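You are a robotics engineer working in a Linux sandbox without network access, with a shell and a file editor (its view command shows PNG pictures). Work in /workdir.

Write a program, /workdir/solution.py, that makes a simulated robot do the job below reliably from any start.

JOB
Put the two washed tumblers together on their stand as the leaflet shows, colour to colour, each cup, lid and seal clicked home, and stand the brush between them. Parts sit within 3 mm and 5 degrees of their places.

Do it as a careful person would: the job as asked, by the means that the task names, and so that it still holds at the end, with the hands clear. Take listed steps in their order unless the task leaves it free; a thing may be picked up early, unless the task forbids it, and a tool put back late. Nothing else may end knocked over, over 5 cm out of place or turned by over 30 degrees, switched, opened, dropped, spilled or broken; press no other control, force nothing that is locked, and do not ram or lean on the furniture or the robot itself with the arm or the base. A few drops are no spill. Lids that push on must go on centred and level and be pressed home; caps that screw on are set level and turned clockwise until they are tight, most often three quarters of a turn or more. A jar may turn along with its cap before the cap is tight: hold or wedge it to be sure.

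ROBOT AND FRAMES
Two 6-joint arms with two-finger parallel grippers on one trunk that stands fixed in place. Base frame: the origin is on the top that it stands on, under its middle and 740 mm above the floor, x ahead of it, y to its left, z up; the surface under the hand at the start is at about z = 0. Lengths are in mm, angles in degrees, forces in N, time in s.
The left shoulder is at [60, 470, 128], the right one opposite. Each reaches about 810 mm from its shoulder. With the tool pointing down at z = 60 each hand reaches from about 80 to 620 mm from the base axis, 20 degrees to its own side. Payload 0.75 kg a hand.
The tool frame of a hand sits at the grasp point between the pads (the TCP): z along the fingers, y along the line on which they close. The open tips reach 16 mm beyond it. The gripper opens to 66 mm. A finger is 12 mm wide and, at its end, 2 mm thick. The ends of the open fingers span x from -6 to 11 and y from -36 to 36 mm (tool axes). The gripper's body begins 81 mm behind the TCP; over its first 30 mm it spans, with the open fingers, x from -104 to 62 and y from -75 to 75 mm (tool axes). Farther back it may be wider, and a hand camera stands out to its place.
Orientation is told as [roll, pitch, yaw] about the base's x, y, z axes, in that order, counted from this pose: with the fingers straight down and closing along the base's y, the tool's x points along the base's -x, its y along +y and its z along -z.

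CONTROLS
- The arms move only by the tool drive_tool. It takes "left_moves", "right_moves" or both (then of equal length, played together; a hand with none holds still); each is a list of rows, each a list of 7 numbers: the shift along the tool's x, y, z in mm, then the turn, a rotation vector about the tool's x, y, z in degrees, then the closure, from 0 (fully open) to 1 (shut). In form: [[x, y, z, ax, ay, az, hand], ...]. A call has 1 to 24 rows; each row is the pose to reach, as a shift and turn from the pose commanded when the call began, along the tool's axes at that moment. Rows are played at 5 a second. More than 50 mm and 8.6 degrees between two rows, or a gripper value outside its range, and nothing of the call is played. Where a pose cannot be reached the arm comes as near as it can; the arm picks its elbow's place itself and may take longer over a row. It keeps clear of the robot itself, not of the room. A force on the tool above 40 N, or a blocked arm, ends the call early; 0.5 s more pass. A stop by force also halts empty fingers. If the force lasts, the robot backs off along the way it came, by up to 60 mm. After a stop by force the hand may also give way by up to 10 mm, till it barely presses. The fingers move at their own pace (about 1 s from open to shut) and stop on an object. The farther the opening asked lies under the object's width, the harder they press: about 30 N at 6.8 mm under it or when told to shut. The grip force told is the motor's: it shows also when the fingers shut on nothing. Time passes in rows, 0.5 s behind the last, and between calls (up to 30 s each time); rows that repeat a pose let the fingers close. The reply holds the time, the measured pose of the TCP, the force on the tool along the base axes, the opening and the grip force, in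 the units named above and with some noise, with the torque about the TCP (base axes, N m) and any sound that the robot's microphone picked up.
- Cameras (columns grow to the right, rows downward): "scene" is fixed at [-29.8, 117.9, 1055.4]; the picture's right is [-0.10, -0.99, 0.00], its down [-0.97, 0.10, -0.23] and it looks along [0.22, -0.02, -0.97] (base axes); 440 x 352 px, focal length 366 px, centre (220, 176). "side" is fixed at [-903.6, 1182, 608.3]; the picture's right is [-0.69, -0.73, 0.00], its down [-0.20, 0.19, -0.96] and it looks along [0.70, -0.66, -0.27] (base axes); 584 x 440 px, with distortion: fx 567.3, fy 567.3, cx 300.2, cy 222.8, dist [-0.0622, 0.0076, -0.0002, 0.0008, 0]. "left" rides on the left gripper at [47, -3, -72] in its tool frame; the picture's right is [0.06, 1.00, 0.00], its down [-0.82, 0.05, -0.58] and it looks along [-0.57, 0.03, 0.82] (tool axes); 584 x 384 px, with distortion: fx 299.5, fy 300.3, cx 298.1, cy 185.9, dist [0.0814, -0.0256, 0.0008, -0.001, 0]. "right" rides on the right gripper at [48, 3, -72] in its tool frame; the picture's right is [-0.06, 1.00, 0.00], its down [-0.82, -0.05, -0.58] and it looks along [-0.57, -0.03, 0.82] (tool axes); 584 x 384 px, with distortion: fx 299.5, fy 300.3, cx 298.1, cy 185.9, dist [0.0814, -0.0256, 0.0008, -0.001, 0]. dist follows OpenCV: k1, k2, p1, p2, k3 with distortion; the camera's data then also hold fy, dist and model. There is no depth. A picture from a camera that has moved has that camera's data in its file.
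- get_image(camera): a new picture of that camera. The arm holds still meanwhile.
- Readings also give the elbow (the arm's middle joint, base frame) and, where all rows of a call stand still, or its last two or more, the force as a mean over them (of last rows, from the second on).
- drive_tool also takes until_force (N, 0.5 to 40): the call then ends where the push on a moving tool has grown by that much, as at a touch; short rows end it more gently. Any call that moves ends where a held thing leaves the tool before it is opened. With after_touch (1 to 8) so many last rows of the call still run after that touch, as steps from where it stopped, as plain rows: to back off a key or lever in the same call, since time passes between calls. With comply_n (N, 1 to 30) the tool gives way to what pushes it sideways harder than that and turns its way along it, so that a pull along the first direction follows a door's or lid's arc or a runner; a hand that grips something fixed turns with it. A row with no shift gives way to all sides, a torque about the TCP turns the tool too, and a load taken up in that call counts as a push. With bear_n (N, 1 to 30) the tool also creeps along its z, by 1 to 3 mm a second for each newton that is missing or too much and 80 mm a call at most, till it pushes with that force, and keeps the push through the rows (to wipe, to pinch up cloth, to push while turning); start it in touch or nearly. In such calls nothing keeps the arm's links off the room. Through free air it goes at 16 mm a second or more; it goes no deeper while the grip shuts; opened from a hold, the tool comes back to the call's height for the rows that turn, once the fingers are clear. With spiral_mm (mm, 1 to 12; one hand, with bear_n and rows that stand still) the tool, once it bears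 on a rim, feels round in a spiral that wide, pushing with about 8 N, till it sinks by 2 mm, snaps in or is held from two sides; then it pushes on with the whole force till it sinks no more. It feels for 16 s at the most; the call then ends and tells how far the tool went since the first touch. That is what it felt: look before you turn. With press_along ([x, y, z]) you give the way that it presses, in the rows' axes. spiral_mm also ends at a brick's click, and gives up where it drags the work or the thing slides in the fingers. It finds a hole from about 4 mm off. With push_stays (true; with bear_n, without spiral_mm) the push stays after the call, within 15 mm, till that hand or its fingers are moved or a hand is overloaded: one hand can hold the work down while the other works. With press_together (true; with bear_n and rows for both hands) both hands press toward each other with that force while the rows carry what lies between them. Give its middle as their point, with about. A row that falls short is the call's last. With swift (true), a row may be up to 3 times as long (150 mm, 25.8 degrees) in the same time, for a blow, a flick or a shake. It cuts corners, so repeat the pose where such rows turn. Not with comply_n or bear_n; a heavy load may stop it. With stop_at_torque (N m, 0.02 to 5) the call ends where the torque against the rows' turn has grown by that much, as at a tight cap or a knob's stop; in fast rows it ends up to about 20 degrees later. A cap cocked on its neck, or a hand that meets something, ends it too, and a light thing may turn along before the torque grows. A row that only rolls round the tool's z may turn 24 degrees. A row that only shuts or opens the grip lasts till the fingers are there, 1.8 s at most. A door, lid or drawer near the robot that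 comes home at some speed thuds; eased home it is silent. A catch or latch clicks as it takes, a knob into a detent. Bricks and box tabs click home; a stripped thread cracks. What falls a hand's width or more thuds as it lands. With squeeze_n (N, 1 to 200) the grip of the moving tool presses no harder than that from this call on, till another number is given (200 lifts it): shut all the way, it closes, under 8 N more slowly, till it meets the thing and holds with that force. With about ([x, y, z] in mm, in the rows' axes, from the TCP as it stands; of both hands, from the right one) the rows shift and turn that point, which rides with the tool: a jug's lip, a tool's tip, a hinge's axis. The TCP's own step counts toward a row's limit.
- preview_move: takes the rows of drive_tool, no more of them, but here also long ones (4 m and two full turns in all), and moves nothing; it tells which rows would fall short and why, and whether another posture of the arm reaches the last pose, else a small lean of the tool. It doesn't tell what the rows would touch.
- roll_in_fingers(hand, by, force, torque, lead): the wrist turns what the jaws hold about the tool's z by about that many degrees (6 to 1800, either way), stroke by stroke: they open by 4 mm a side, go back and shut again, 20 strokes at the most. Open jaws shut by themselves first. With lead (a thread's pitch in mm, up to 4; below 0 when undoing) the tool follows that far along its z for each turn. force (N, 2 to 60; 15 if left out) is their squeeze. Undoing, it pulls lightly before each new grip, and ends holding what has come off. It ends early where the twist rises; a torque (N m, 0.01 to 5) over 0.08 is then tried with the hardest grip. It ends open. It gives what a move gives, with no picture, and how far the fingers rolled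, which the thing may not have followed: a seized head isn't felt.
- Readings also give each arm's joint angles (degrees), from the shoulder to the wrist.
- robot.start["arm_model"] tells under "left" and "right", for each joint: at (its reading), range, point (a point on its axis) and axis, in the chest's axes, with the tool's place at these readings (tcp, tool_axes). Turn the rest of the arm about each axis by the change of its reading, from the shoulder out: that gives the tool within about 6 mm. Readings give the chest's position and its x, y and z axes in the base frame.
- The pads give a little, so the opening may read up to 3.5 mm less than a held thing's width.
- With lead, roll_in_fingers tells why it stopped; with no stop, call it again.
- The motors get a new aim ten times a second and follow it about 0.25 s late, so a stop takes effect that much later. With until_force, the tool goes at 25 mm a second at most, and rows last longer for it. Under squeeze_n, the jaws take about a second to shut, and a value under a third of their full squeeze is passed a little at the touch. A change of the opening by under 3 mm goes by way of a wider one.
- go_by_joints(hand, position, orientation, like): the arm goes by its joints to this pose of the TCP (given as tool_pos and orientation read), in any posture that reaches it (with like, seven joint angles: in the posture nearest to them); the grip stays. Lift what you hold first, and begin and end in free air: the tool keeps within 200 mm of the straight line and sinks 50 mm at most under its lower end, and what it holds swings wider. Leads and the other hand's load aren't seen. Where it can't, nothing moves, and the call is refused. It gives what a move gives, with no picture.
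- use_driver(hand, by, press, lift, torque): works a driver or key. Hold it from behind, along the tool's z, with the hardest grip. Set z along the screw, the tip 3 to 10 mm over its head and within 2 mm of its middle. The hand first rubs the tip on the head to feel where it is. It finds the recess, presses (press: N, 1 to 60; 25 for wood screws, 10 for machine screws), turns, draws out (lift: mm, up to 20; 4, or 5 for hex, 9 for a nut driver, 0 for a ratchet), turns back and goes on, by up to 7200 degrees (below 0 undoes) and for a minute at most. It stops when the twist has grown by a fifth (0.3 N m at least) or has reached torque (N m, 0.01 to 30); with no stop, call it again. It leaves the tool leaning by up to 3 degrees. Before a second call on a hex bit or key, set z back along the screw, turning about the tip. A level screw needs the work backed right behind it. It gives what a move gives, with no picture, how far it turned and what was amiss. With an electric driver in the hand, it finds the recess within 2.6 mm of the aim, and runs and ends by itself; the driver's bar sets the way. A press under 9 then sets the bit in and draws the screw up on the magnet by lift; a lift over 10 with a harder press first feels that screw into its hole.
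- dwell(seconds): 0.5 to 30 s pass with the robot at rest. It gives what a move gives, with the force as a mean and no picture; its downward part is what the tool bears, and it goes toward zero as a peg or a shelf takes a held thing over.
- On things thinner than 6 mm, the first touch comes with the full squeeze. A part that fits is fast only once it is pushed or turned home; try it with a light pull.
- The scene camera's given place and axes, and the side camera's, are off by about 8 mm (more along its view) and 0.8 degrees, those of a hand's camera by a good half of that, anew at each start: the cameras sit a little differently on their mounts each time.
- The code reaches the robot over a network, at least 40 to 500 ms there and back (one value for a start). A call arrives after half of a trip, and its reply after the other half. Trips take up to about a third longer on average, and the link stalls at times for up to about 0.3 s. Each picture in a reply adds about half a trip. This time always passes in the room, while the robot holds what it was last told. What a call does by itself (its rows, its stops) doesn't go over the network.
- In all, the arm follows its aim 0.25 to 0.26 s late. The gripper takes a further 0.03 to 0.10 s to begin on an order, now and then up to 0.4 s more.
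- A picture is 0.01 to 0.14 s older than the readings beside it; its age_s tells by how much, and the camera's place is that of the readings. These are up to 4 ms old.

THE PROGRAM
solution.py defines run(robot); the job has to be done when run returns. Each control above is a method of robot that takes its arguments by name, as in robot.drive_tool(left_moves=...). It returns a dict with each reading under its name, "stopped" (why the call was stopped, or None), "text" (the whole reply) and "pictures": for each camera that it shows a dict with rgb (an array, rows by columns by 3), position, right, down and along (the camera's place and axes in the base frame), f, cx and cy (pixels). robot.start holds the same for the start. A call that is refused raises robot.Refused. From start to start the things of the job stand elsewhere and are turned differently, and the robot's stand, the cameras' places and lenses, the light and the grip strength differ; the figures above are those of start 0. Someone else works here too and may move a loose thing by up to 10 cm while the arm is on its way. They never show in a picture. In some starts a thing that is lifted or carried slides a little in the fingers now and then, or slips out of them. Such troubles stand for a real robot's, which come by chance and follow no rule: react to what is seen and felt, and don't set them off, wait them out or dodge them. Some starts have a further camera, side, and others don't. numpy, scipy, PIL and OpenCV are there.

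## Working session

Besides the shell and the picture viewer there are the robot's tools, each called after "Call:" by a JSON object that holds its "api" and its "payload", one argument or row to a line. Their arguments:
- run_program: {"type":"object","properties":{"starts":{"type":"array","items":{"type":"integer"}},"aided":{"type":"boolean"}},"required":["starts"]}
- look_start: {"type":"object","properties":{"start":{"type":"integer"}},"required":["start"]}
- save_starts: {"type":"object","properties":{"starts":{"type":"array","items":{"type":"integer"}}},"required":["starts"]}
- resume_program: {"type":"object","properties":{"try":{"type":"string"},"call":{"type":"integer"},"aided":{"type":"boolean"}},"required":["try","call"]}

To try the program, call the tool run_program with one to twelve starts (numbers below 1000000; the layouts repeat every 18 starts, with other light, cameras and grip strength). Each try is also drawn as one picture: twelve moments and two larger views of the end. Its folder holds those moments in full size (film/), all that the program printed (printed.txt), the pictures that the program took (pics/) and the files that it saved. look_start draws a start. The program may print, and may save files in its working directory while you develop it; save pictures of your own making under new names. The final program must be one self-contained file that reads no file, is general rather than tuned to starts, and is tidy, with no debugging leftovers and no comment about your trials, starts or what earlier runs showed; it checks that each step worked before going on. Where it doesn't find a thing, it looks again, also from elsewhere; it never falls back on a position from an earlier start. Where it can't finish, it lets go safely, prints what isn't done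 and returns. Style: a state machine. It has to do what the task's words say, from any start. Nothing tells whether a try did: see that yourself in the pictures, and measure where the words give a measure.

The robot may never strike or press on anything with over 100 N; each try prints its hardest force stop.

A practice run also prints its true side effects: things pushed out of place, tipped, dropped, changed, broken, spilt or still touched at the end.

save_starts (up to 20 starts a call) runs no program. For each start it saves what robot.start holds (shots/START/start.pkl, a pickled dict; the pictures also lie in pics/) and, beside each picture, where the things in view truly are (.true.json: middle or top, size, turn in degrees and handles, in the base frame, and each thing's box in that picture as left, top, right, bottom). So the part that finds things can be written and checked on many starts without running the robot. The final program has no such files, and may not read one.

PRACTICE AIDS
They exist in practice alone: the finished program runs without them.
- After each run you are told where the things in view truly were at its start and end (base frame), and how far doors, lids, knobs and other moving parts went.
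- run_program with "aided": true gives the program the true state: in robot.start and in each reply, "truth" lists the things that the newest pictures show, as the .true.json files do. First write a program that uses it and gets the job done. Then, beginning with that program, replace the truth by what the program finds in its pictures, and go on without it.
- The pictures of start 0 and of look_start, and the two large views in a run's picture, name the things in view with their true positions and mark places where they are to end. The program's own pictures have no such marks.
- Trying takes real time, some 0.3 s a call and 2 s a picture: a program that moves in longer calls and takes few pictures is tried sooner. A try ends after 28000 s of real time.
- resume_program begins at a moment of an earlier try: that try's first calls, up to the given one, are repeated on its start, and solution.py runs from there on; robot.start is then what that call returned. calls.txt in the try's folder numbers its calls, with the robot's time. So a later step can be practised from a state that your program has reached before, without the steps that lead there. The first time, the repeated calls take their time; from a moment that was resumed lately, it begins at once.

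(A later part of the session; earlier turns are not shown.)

```bash
cd /workdir; ls; ls dev runs
```

```text
dev
pics
runs
shots
solution.py
start0
dev:
col.py
e1.py
e2.py
e3.py
e4.py
e5.py
e6.py
errfit.py
fitfing.py
fitparts.py
fitstand.py
kin.py
lib0.py
lib1.py
mont.py
plot.py
poses3.pkl
vis0.py

runs:
002_start3
003_start0
004_start0
005_start3
006_start3
007_start3
008_start3
```

```bash
cd /workdir; cat dev/kin.py; cat dev/lib1.py; cat dev/vis0.py; cat dev/col.py
```

```text
import numpy as np
from scipy.spatial.transform import Rotation as Rot
R0=np.diag([-1.,1,-1])
def rpy2R(o): return Rot.from_euler('xyz',o,degrees=True).as_matrix()@R0
def R2rpy(R): return Rot.from_matrix(R@R0).as_euler('xyz',degrees=True)
def rz(a): c,s=np.cos(a),np.sin(a); return np.array([[c,-s,0],[s,c,0],[0,0,1.]])
def ry(a): c,s=np.cos(a),np.sin(a); return np.array([[c,0,s],[0,1.,0],[-s,0,c]])
SH={'left':np.array([60.,470,128]),'right':np.array([60.,-470,128])}
SG={'left':np.array([-1,1,1,-1,1,-1.]),'right':np.ones(6)}
UP=np.array([59.55,0,300.]);L1=np.linalg.norm(UP);L2=300.;L3=199.7;A0=np.arctan2(UP[0],UP[2])
def fk(h,q):
    a=np.radians(q)*SG[h]
    R=rz(a[0])@ry(a[1]); p=SH[h]+R@UP
    R=R@ry(a[2])@rz(a[3]); p=p+R[:,2]*L2
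    R=R@ry(a[4])@rz(a[5]); return p+R[:,2]*L3,R
def ik(h,p,R,near=None):
    w=p-R[:,2]*L3-SH[h]; a0=np.arctan2(w[1],w[0]); r=np.hypot(w[0],w[1]); d=np.linalg.norm(w)
    c=(d*d-L1*L1-L2*L2)/(2*L1*L2)
    if abs(c)>1: return None
    b=np.arccos(c); a1=np.arctan2(r,w[2])-np.arctan2(L2*np.sin(b),L1+L2*c)-A0; a2=b+A0
    M=(rz(a0)@ry(a1+a2)).T@R
    a4=np.arccos(np.clip(M[2,2],-1,1)); a3=np.arctan2(M[1,2],M[0,2]); a5=np.arctan2(M[2,1],-M[2,0])
    wrap=lambda x:(x+180)%360-180
    s=[wrap(np.degrees(x)*SG[h]) for x in ([a0,a1,a2,a3,a4,a5],[a0,a1,a2,a3+np.pi,-a4,a5+np.pi])]
    if near is None: return s[0]
    return min(s,key=lambda x:np.abs(x-near).sum())
def q6(o,h): q=o[h+'_joint angles']; return np.array(q[:2]+q[3:])
import pickle,time,cv2
def Rz(a): return rz(np.radians(a))
def Ry(a): return ry(np.radians(a))
def azim(h,p): return np.degrees(np.arctan2(p[1]-SH[h][1],p[0]-SH[h][0]))
def radial(h,p,lean=0,twist=0): return Rz(azim(h,p))@Ry(-lean)@Rz(twist)@R0
HALF=np.array([.22,.68,.45,.15,.35,.2]); MID=np.array([0,.8,.45,0,.05,0])
class Rig:
    def __init__(s,robot):
        s.r=robot; s.last=robot.start; s.log=[('start',{},robot.start)]
        s.cmd={};s.grip={'left':0.,'right':0.}; s.mid={h:MID.copy() for h in SH}
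        for h in SH: s.sync(h)
    def sync(s,h,e=None): s.cmd[h]=fk(h,s.q(h)-(s.mid[h] if e is None else e))
    def q(s,h): 
        q=ik(h,*s.meas(h),near=q6(s.last,h)); 
        return q if q is not None and np.abs(q-q6(s.last,h)).max()<.4 else q6(s.last,h)
    def call(s,name,**k):
        o=getattr(s.r,name)(**k); s.log.append((name,k,o))
        if 'left_tool_pos' in o: s.last=o
        if 'truth' in o: s.truth={t['name']:t for t in o['truth']}
        return o
    def meas(s,h): return np.array(s.last[h+'_tool_pos']),rpy2R(s.last[h+'_orientation'])
    def play(s,h,poses,**k):
        o=None
        for i in range(0,len(poses),24):
            p0,Rc=s.cmd[h]; ch=poses[i:i+24]
            rows=[[*map(float,Rc.T@(p-p0)),*map(float,Rot.from_matrix(Rc.T@R).as_rotvec(degrees=True)),s.grip[h]] for p,R in ch]
            o=s.call('drive_tool',**{h+'_moves':rows},**k); s.cmd[h]=ch[-1]
            extra=[l for l in o['text'].split('\n') if l.split(':')[0] not in s.log[0][2] and 'allow a turn' not in l and 'mean force' not in l and 'stops so far' not in l]
            if extra: print('   >>',extra)
            if o['stopped'] or 'out of reach' in o['text']: s.sync(h,np.zeros(6)); break
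        return o
    def line(s,h,p,R,g=None,step=40,ang=8,hold=0,**k):
        if g is not None: s.grip[h]=g
        p0,Rc=s.cmd[h]; w=Rot.from_matrix(Rc.T@R).as_rotvec(degrees=True); p=np.array(p,float)
        n=max(1,int(np.ceil(max(np.linalg.norm(p-p0)/step,np.linalg.norm(w)/ang))))
        P=[(p0+(p-p0)*i/n,Rc@Rot.from_rotvec(w*i/n,degrees=True).as_matrix()) for i in range(1,n+1)]
        return s.play(h,P+P[-1:]*hold,**k)
    def joints(s,h,q,g=None,step=40,hold=0,**k):
        if g is not None: s.grip[h]=g
        q0=ik(h,*s.cmd[h],near=s.q(h)); n=1
        while True:
            P=[s.cmd[h]]+[fk(h,q0+(q-q0)*i/n) for i in range(1,n+1)]
            if all(np.linalg.norm(a[0]-b[0])<step and np.degrees(Rot.from_matrix(a[1].T@b[1]).magnitude())<8 for a,b in zip(P,P[1:])): break
            n+=1
        return s.play(h,P[1:]+P[-1:]*hold,**k)
    def goto(s,h,p,R,g=None,tries=1,tol=.7,**k):
        p=np.array(p,float)
        for it in range(tries):
            qm=s.q(h); qg=ik(h,p,R,near=qm*[1,1,1,0,1,1]); 
            if qg is None: print('unreachable',p); return None
            d=qg-qm; sg=np.where(np.abs(d)>.04,np.sign(d),0)
            o=s.joints(h,qg-s.mid[h]+sg*HALF,g=g,**k)
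            if o['stopped']: return o
            qn=s.q(h); e=qn-ik(h,*s.cmd[h],near=qn); mv=np.abs(qn-qm)>.1
            s.mid[h][mv]=(e+np.sign(qn-qm)*HALF)[mv]
            if np.linalg.norm(s.meas(h)[0]-p)<tol: break
        s.err=s.meas(h)[0]-p; s.its=it+1
        return o
    def show(s,h,tag=''):
        p,R=s.meas(h); pc,Rc=s.cmd[h]; L=s.last
        print(tag,h,'t',L['clock'],'p',p,L[h+'_orientation'],'m-c',np.round(p-pc,1),'F',L[h+'_contact_force'],'w',L[h+'_grip_width'],L[h+'_gripper_force'])
    def pic(s,c):
        o=s.call('get_image',camera=c); o['readings']=s.last; return o
    def save(s): pickle.dump(s.log,open('log.pkl','wb'))
def aimcam(h,c,lean,dist,twist=0,off=0):
    R=radial(h,c,lean,twist); a=np.radians(35-off); al=R@np.array([-np.sin(a),0,np.cos(a)])
    p=np.array(c)-al*dist-R@np.array([47,0,-72.]); return p,radial(h,p,lean,twist)
import numpy as np, cv2, pickle
from scipy.spatial.transform import Rotation as Rot
from scipy.optimize import least_squares
from kin import *
from col import logchroma
def unit(v): return v/np.linalg.norm(v,axis=-1,keepdims=True)
class Pic:
    def __init__(s,d):
        s.rgb=d['rgb']; s.pos=np.array(d['position'],float); u,_,vt=np.linalg.svd(np.c_[d['right'],d['down'],d['along']]); s.rot=u@vt
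        s.f=np.array([d['f'],d.get('fy',d['f'])]); s.c=np.array([d['cx'],d['cy']]); s.k=np.array(d.get('dist',np.zeros(5)),float)
        s.a,s.b,s.y,w=logchroma(s.rgb)
        f=cv2.GaussianBlur(s.rgb.astype(np.float32),(0,0),0.7)*np.float32([np.exp(-w[0]),1,np.exp(w[1])])
        s.opp=np.dstack([f.mean(2),1.5*(f[...,0]-f[...,1]),1.5*(f[...,1]-f[...,2])]).astype(np.float32)
        s.teal=np.clip((-s.a-.12)/.15,0,1); s.orange=np.clip((s.a-.3)/.12,0,1); s.warm=np.clip((s.a+s.b-.25)/.2,0,1)
        s.h,s.w=s.y.shape; s.mask=np.zeros((s.h,s.w),bool)
    def proj(s,X):
        z=np.maximum(X[...,2],1); x=X[...,0]/z; y=X[...,1]/z; r=np.minimum(x*x+y*y,2.5); k=s.k
        return np.stack([x*m+2*k[2]*x*y+k[3]*(r+2*x*x),y*m+k[2]*(r+2*y*y)+2*k[3]*x*y],-1)*s.f+s.c
    def ray(s,uv):
        K=np.array([[s.f[0],0,s.c[0]],[0,s.f[1],s.c[1]],[0,0,1]])
        p=cv2.undistortPoints(np.array(uv,float).reshape(-1,1,2),K,s.k)[:,0]; return np.c_[p,np.ones(len(p))]
    def search(s,u,n,R):
        t=np.arange(-R-1,R+1.01,.5); tg=n[:,::-1]*[1,-1]; v=0
        for o in(-1,0,1):
            P=(u[:,None]+o*tg[:,None]+n[:,None]*t[None,:,None]).astype(np.float32)
            v=v+cv2.remap(s.opp,P[...,0],P[...,1],cv2.INTER_LINEAR,borderMode=cv2.BORDER_REPLICATE)/3
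        g=np.linalg.norm(v[:,2:]-v[:,:-2],axis=2); t=t[1:-1]
        pk=(g[:,1:-1]>=g[:,2:])&(g[:,1:-1]>g[:,:-2]); sc=np.where(pk,np.minimum(g[:,1:-1],25)*np.exp(-.5*(t[1:-1]/(R*.6))**2),0)
        i=sc.argmax(1)+1; r=np.arange(len(u)); a,b,c=g[r,i-1],g[r,i],g[r,i+1]
        d=t[i]+.25*(a-c)/np.minimum(a-2*b+c,-1e-6)
        return d,np.where(sc.max(1)>0,b,0)
def inside(prof,X):
    r=np.hypot(X[...,0],X[...,1]);z=X[...,2];res=np.zeros(r.shape,bool)
    for (r0,z0),(r1,z1) in zip(prof,np.roll(prof,-1,0)):
        if z0!=z1: res^=((z0>z)!=(z1>z))&(r<r0+(z-z0)*(r1-r0)/(z1-z0))
    return res
def lathe_samples(prof,marks,C,N=64):
    """prof counter-clockwise in (r,z). returns rows (i,frac,angle,kind)"""
    prof=np.array(prof,float); d=np.roll(prof,-1,0)-prof; nn=unit(np.c_[d[:,1],-d[:,0]]); out=[]
    an=np.arange(N)*2*np.pi/N; cr=C[0]*np.cos(an)+C[1]*np.sin(an)
    for i,(r,z) in enumerate(prof):
        if r>0:
            f0=nn[i-1,0]*(cr-r)+nn[i-1,1]*(C[2]-z); f1=nn[i,0]*(cr-r)+nn[i,1]*(C[2]-z)
            convex=d[i-1,0]*d[i,1]-d[i-1,1]*d[i,0]>0
            k=((f0*f1<0)&convex)|((i in marks)&((f0>0)|(f1>0)))
            out+=[(i,0,a,0) for a in an[k]]
        if nn[i,0]>.3:
            c=(r-nn[i,1]*(C[2]-z)/nn[i,0])/np.hypot(*C[:2]); L=np.linalg.norm(d[i])
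            if abs(c)<1 and L>3:
                m=int(L/3)
                out+=[(i,(j+.5)/m,np.arctan2(C[1],C[0])+sg*np.arccos(c),1) for sg in(1,-1) for j in range(m)]
    return np.array(out).reshape(-1,4)
def lathe_xyz(prof,S):
    prof=np.array(prof,float); i=S[:,0].astype(int); d=(np.roll(prof,-1,0)-prof)[i]; p=prof[i]+d*S[:,1:2]; c,s=np.cos(S[:,2]),np.sin(S[:,2])
    X=np.c_[p[:,0]*c,p[:,0]*s,p[:,1]]
    T=np.where(S[:,3:4]>0,unit(np.c_[d[:,0]*c,d[:,0]*s,d[:,1]]),np.c_[-s,c,0*s]); return X,T
def hidden(X,C,solids):
    t=np.r_[np.arange(1,12,1.),np.arange(12,170,2.5)]; P=X[:,None]+unit(C-X)[:,None]*t[None,:,None]; h=P[...,2].min(1)<-.5
    for prof,o in solids:
        prof=np.array(prof,float); h|=inside(prof,P-o).any(1)
    return h
def loadpics(run):
    L=pickle.load(open(f'../runs/{run}/log.pkl','rb')); out=[]
    for i,(n,k,o) in enumerate(L):
        if n=='get_image': out.append((i,k['camera'],o['pictures'][k['camera']],o['readings'],{t['name']:t for t in o.get('truth',[])}))
    return out
FING={'right':[[(0,0),(110,0),(172,238),(168,282),(0,235)],[(584,0),(450,0),(370,232),(380,270),(584,200)]],'left':[[(0,0),(150,0),(208,222),(202,258),(0,185)],[(584,0),(480,0),(382,235),(388,270),(584,215)]]}
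def fingermask(h):
    m=np.zeros((384,584),np.uint8)
    for p in FING[h]: cv2.fillPoly(m,[np.array(p)],1)
    return m[::-1,::-1]>0
import pickle,numpy as np,cv2
def logchroma(rgb):
    f=cv2.GaussianBlur(rgb.astype(np.float32),(0,0),0.8)+4
    l=np.log(f); a=l[...,0]-l[...,1]; b=l[...,1]-l[...,2]
    y=f.mean(2); ok=(y>25)&(y<235)
    a0,b0=np.median(a[ok]),np.median(b[ok])
    for r in(.15,.08):
        k=ok&(np.hypot(a-a0,b-b0)<r); a0,b0=np.median(a[k]),np.median(b[k])
    return a-a0,b-b0,y,(a0,b0)
if __name__=='__main__':
    tiles=[]
    for i in range(18):
        s=pickle.load(open(f'../shots/{i}/start.pkl','rb'))
        im=np.zeros((200,290,3),np.uint8)
        for k,c in enumerate(('right','left','scene')):
            rgb=s['pictures'][c]['rgb']; a,b,y,w=logchroma(rgb)
            H,_,_=np.histogram2d(b.ravel(),a.ravel(),bins=(200,290),range=((-.6,1.4),(-1.6,1.3)))
            im[...,k]=np.clip(np.log1p(H)*80,0,255)[::-1]
            if k==0: cv2.putText(im,f'{i} {w[0]:.2f} {w[1]:.2f} y{np.median(y):.0f}',(2,12),0,.4,(255,255,255))
        im[139,:]=90; im[:,160]=90; im[0]=200; im[:,0]=200
        tiles.append(im)
    cv2.imwrite('/tmp/m.png',np.vstack([np.hstack(tiles[i:i+6]) for i in range(0,18,6)]))
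```

```bash
cd /workdir; cat dev/errfit.py; cat dev/fitfing.py; cat dev/mont.py; cat shots/0/pics/*right.true.json | head -60; ls shots/0 shots/0/pics
```

```text
from vis0 import *
np.set_printoptions(precision=2,suppress=True,linewidth=170)
D=pickle.load(open('poses3.pkl','rb')); D.pop(7)
def tq(h,q):
    a=np.radians(q); s1=np.sin(a[1]+A0); s2=np.sin(a[1]+a[2]); p,R=fk(h,q); R2=rz(a[0]*SG[h][0])@ry(a[1]+a[2])
    t=np.cross(R[:,2],[0,0,-1.]); ax4=(R2@rz(a[3]*SG[h][3]))[:,1]; t4=t@ax4
    return np.array([0,.55*s1+.35*s2+.1*t4,.75*s2+.25*t4,t@R2[:,2]*SG[h][3],t4,0])
for mode in('off','off+mount','off+mount+flex'):
 for h in('right','left'):
  d=[x for x in D if x[0]==h]
  def F(x,raw=False):
    out=[]
    for _,rd,pos,rot,pw,Rw in d:
        p,R=np.array(rd[h+'_tool_pos']),rpy2R(rd[h+'_orientation']); q=ik(h,p,R,q6(rd,h))
        mp=R.T@(pos-p); mR=R.T@rot
        pt,Rt=fk(h,q+x[:6]+x[12:18]*tq(h,q))
        pc=pt+Rt@(mp+x[6:9]); Rc=Rt@Rot.from_rotvec(x[9:12],degrees=True).as_matrix()@mR
        tp=pc+Rc@mR.T@(-mp); tw=pw+Rw@mR.T@(-mp)+x[18:21]
        out.append(np.r_[tp-tw,Rot.from_matrix(Rc@Rw.T).as_rotvec(degrees=True)])
    out=np.array(out)
    if raw: return out
    return np.r_[(out/[.5,.5,.5,.15,.15,.15]).ravel(),x[:6]/2,x[6:12]/(np.array([3,3,3,.5,.5,.5]) if 'mount' in mode else 1e-3),x[12:18]/(2 if 'flex' in mode else 1e-3),x[18:21]/[.5,.5,1.5]]
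  r=least_squares(F,np.zeros(21)); o=F(r.x,True); print(mode,h,'rms',o.std(0),'\n   ',r.x)
  if 'flex' in mode: print(o)
from vis0 import *
np.set_printoptions(precision=2,suppress=True,linewidth=170)
PAR={'right':np.array([-3.4,-3.3,-2.1,0.13,-0.27,-0.01]),'left':np.array([4.3,3,-5,0.07,-0.64,-0.33])}
MP={'left':np.array([47.5,-2.9,-71.7]),'right':np.array([47.5,2.9,-71.3])}; MR={h:Rot.from_euler('xyz',[-35.12,0,a],degrees=True).as_matrix() for h,a in(('left',86.58),('right',93.47))}
V=[dict(pic=Pic(d),h=h,w=rd[h+'_grip_width']) for i,h,d,rd,T in loadpics('008_start3')[:12] if rd[h+'_grip_width']>5]
# manual corner picks (upright view, 1.4x montage) for left, w=66,50,33,17
def px(x,y): return np.array([583-x/1.4+.15,383-y/1.4+.15])
def tri(obs):
    A=[];b=[]
    for (x,y),w,s in obs:
        d=Rot.from_rotvec(PAR['left'][3:],degrees=True).as_matrix()@MR['left']@unit(V[0]['pic'].ray(px(x,y))[0]); o=MP['left']+PAR['left'][:3]
        d=d*[1,s,1];o=o*[1,s,1]-[0,w/2,0]; M=np.eye(3)-np.outer(d,d);A.append(M);b.append(M@o)
    return np.linalg.lstsq(np.vstack(A),np.concatenate(b),rcond=None)[0]
B=tri([((280,316),66,1),((545,330),66,-1),((312,318),50.1,1),((512,328),50.1,-1),((345,319),33,1),((477,326),33,-1)])
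C=tri([((271,353),66,1),((552,368),66,-1),((305,354),50.1,1),((517,366),50.1,-1),((340,356),33,1),((481,364),33,-1)])
print('B',B,'C',C,'knee',tri([((158,237),50.1,1),((232,242),33,1),((299,243),17,1)]),'D',tri([((93,245),33,1),((776,271),33,-1),((157,249),17,1),((697,269),17,-1)]))
P=np.array([[-20,2,-25],B,C,C+[0,1.2,0],[22,14,-25]])
def pts(P,v):
    out=[];T=[]
    for s in(1,-1):
        Q=(P+[0,v['w']/2,0])*[1,s,1]
        for a,b,n in((0,1,30),(1,2,8),(3,4,20)):
            t=np.linspace(.12,.88,n)[:,None]; out.append(Q[a]+(Q[b]-Q[a])*t);T.append(unit(Q[b]-Q[a])+0*t)
    return np.vstack(out),np.vstack(T)
def proj(X,v,m): return v['pic'].proj((X-MP[v['h']]-m[:3])@(Rot.from_rotvec(m[3:],degrees=True).as_matrix()@MR[v['h']]))
M={h:PAR[h].copy() for h in PAR}
for it,Rr in enumerate((25,18,12,8,5,3,2,2)):
    for v in V:
        X,T=pts(P,v); u=proj(X,v,M[v['h']]); n=unit(proj(X+T*.5,v,M[v['h']])-u)[:,::-1]*[1,-1]; d,g=v['pic'].search(u,n,Rr); ok=(g>25)&(u>3).all(1)&(u<[580,380]).all(1); v.update(ok=ok,n=n,u=u+n*d[:,None])
    P0=P.copy()
    def F(x):
        m={'left':x[15:21],'right':x[21:27]}; Pn=x[:15].reshape(5,3)
        return np.concatenate([((proj(pts(Pn,v)[0],v,m[v['h']])-v['u'])*v['n']).sum(1)[v['ok']] for v in V]+[(m[h]-PAR[h])/[2,2,2,.5,.5,.5] for h in m]+[(Pn-P0).ravel()*.05,(Pn[[0,4],2]+25)*10,(Pn[[2,3],2]-Pn[1,2])*10,[(Pn[3,0]-Pn[2,0])*10]])
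    r=least_squares(F,np.r_[P.ravel(),M['left'],M['right']],loss='soft_l1',f_scale=Rr/8); P=r.x[:15].reshape(5,3); M={'left':r.x[15:21],'right':r.x[21:27]}
print(P,M,np.median(np.abs(r.fun)),np.percentile(np.abs(r.fun),90))
ims=[]
for v in (V[0],V[3],V[5],V[7]):
    im=v['pic'].rgb.copy()
    for u in proj(pts(P,v)[0],v,M[v['h']]): cv2.circle(im,tuple(np.round(u).astype(int).tolist()),1,(255,0,255),-1)
    ims.append(im[::-1,::-1,::-1])
cv2.imwrite('/tmp/m.png',np.vstack([np.hstack(ims[:2]),np.hstack(ims[2:])]))
import sys
from PIL import Image, ImageDraw
def mont(files,out,cols=3,scale=1.0,rot=True,crop=None):
    ims=[]
    for f in files:
        im=Image.open(f).convert('RGB')
        if rot and ('right' in f.split('/')[-1] or 'left' in f.split('/')[-1]): im=im.rotate(180)
        if crop: im=im.crop(crop)
        im=im.resize((int(im.width*scale),int(im.height*scale)),Image.BICUBIC)
        ImageDraw.Draw(im).text((3,3),f.split('/')[-1],fill=(255,255,0))
        ims.append(im)
    w=max(i.width for i in ims);h=max(i.height for i in ims)
    W=Image.new('RGB',(w*cols,h*((len(ims)+cols-1)//cols)))
    for j,im in enumerate(ims): W.paste(im,((j%cols)*w,(j//cols)*h))
    W.save(out)
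if __name__=='__main__':
    import argparse
    a=argparse.ArgumentParser(); a.add_argument('f',nargs='+'); a.add_argument('-o',default='/tmp/m.png'); a.add_argument('-c',type=int,default=3); a.add_argument('-s',type=float,default=1); a.add_argument('--crop',type=int,nargs=4); a.add_argument('--norot',action='store_true')
    a=a.parse_args(); mont(a.f,a.o,a.c,a.s,not a.norot,a.crop)
{"time_s": 0.0, "things": [{"name": "tumbler stand", "centre": [353.0, 73.0, 29.0], "size": [200.0, 96.0, 57.0], "yaw": -50.0, "tilt": 0, "foot_top_z": [0.0, 57.0], "box": [282, -17, 537, 199]}, {"name": "teal silicone boot", "centre": [298.0, -89.0, 15.0], "size": [59.0, 59.0, 30.0], "yaw": -76.0, "tilt": 0, "foot_top_z": [0.0, 30.0], "box": [165, 4, 249, 92]}, {"name": "teal straw", "centre": [210.0, -365.0, 18.0], "size": [8.0, 8.0, 170.0], "yaw": -122.0, "tilt": 90, "foot_top_z": [13.0, 23.0]}, {"name": "orange silicone boot", "centre": [132.0, 203.0, 15.0], "size": [59.0, 59.0, 30.0], "yaw": -135.0, "tilt": 0, "foot_top_z": [0.0, 30.0]}, {"name": "orange straw", "centre": [257.0, -291.0, 18.0], "size": [8.0, 8.0, 170.0], "yaw": -122.0, "tilt": 90, "foot_top_z": [13.0, 23.0]}, {"name": "straw brush", "centre": [250.0, -338.0, 19.0], "size": [10.0, 10.0, 174.0], "yaw": -122.0, "tilt": 90, "foot_top_z": [13.0, 24.0]}, {"name": "teal tumbler", "centre": [428.0, 236.0, 53.0], "size": [58.0, 58.0, 105.0], "yaw": -112.0, "tilt": 0, "foot_top_z": [0.0, 105.0], "box": [576, 263, 606, 282]}, {"name": "teal tumbler lid", "centre": [247.0, 300.0, 11.0], "size": [59.0, 59.0, 22.0], "yaw": -123.0, "tilt": 0, "foot_top_z": [0.0, 22.0]}, {"name": "teal straw seal", "centre": [336.0, 431.0, 10.0], "size": [27.0, 27.0, 19.0], "yaw": -68.0, "tilt": 0, "foot_top_z": [0.0, 19.0]}, {"name": "orange tumbler",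 "centre": [494.0, 338.0, 53.0], "size": [58.0, 58.0, 105.0], "yaw": 115.0, "tilt": 0, "foot_top_z": [0.0, 105.0]}, {"name": "orange tumbler lid", "centre": [430.0, -142.0, 11.0], "size": [59.0, 59.0, 22.0], "yaw": -68.0, "tilt": 0, "foot_top_z": [0.0, 22.0], "box": [179, 159, 212, 206]}, {"name": "orange straw seal", "centre": [354.0, -186.0, 10.0], "size": [27.0, 27.0, 19.0], "yaw": -101.0, "tilt": 0, "foot_top_z": [0.0, 19.0], "box": [99, 96, 136, 128]}, {"name": "leaflet", "centre": [583.0, 48.0, 133.0], "size": [420.0, 193.0, 265.0], "yaw": -90.0, "tilt": 0, "foot_top_z": [0.0, 265.0], "box": [139, 214, 561, 391]}, {"name": "straw rest", "centre": [233.0, -328.0, 10.0], "size": [130.0, 90.0, 19.0], "yaw": -122.0, "tilt": 0, "foot_top_z": [0.0, 19.0]}]}shots/0:
pics
start.pkl

shots/0/pics:
000_left.json
000_left.png
000_left.true.json
000_right.json
000_right.png
000_right.true.json
000_scene.json
000_scene.png
000_scene.true.json
000_side.json
000_side.png
000_side.true.json
```

View /workdir/start0/pics/000_side.png

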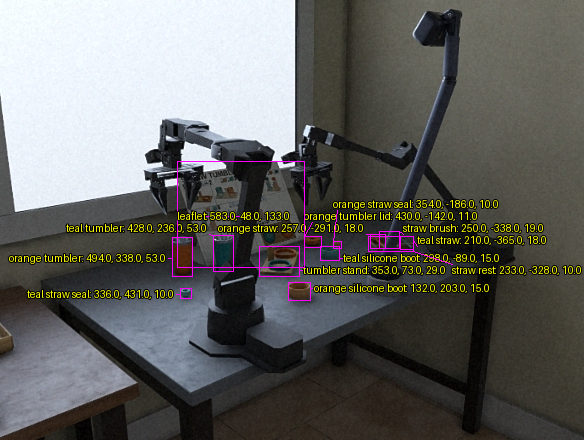

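View /workdir/start0/pics/000_scene.png

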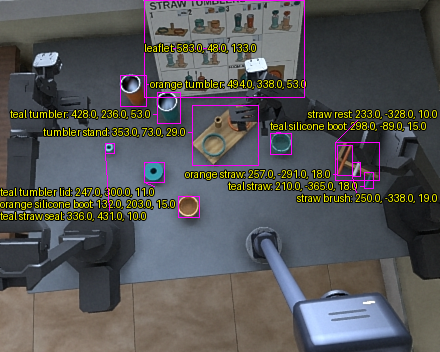

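View /workdir/start0/pics/000_right.png

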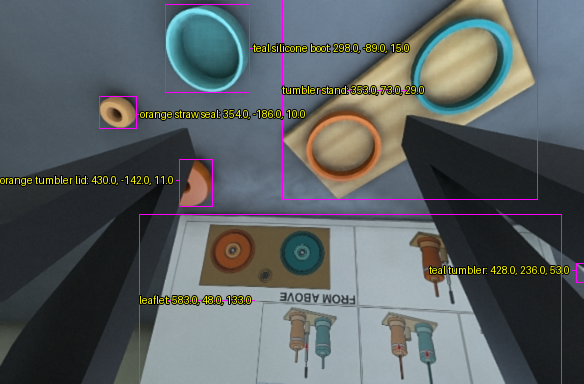

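```bash
cd /workdir; ls runs/007_start3/pics | grep png; ls runs/005_start3/pics | grep png; ls runs/008_start3/pics | grep png; python3 dev/mont.py $(ls runs/007_start3/pics/*.png | head -24) -c 4 -s 0.8
```

```text
000_left.png
000_right.png
000_scene.png
000_side.png
003_right.png
006_right.png
008_right.png
010_right.png
012_right.png
015_right.png
017_right.png
020_right.png
022_right.png
025_right.png
027_right.png
029_right.png
032_scene.png
034_right.png
036_right.png
038_right.png
042_left.png
044_left.png
047_left.png
049_left.png
051_left.png
054_left.png
057_left.png
060_left.png
065_left.png
067_left.png
072_left.png
074_left.png
079_left.png
081_left.png
084_left.png
087_left.png
000_left.png
000_right.png
000_scene.png
000_side.png
007_right.png
011_right.png
019_right.png
023_right.png
028_right.png
035_right.png
039_right.png
044_right.png
051_right.png
055_right.png
000_left.png
000_right.png
000_scene.png
000_side.png
003_left.png
006_left.png
008_left.png
010_left.png
013_left.png
015_left.png
019_right.png
021_right.png
024_right.png
026_right.png
028_right.png
031_right.png
036_left.png
038_left.png
041_left.png
043_left.png
047_left.png
049_left.png
052_left.png
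```

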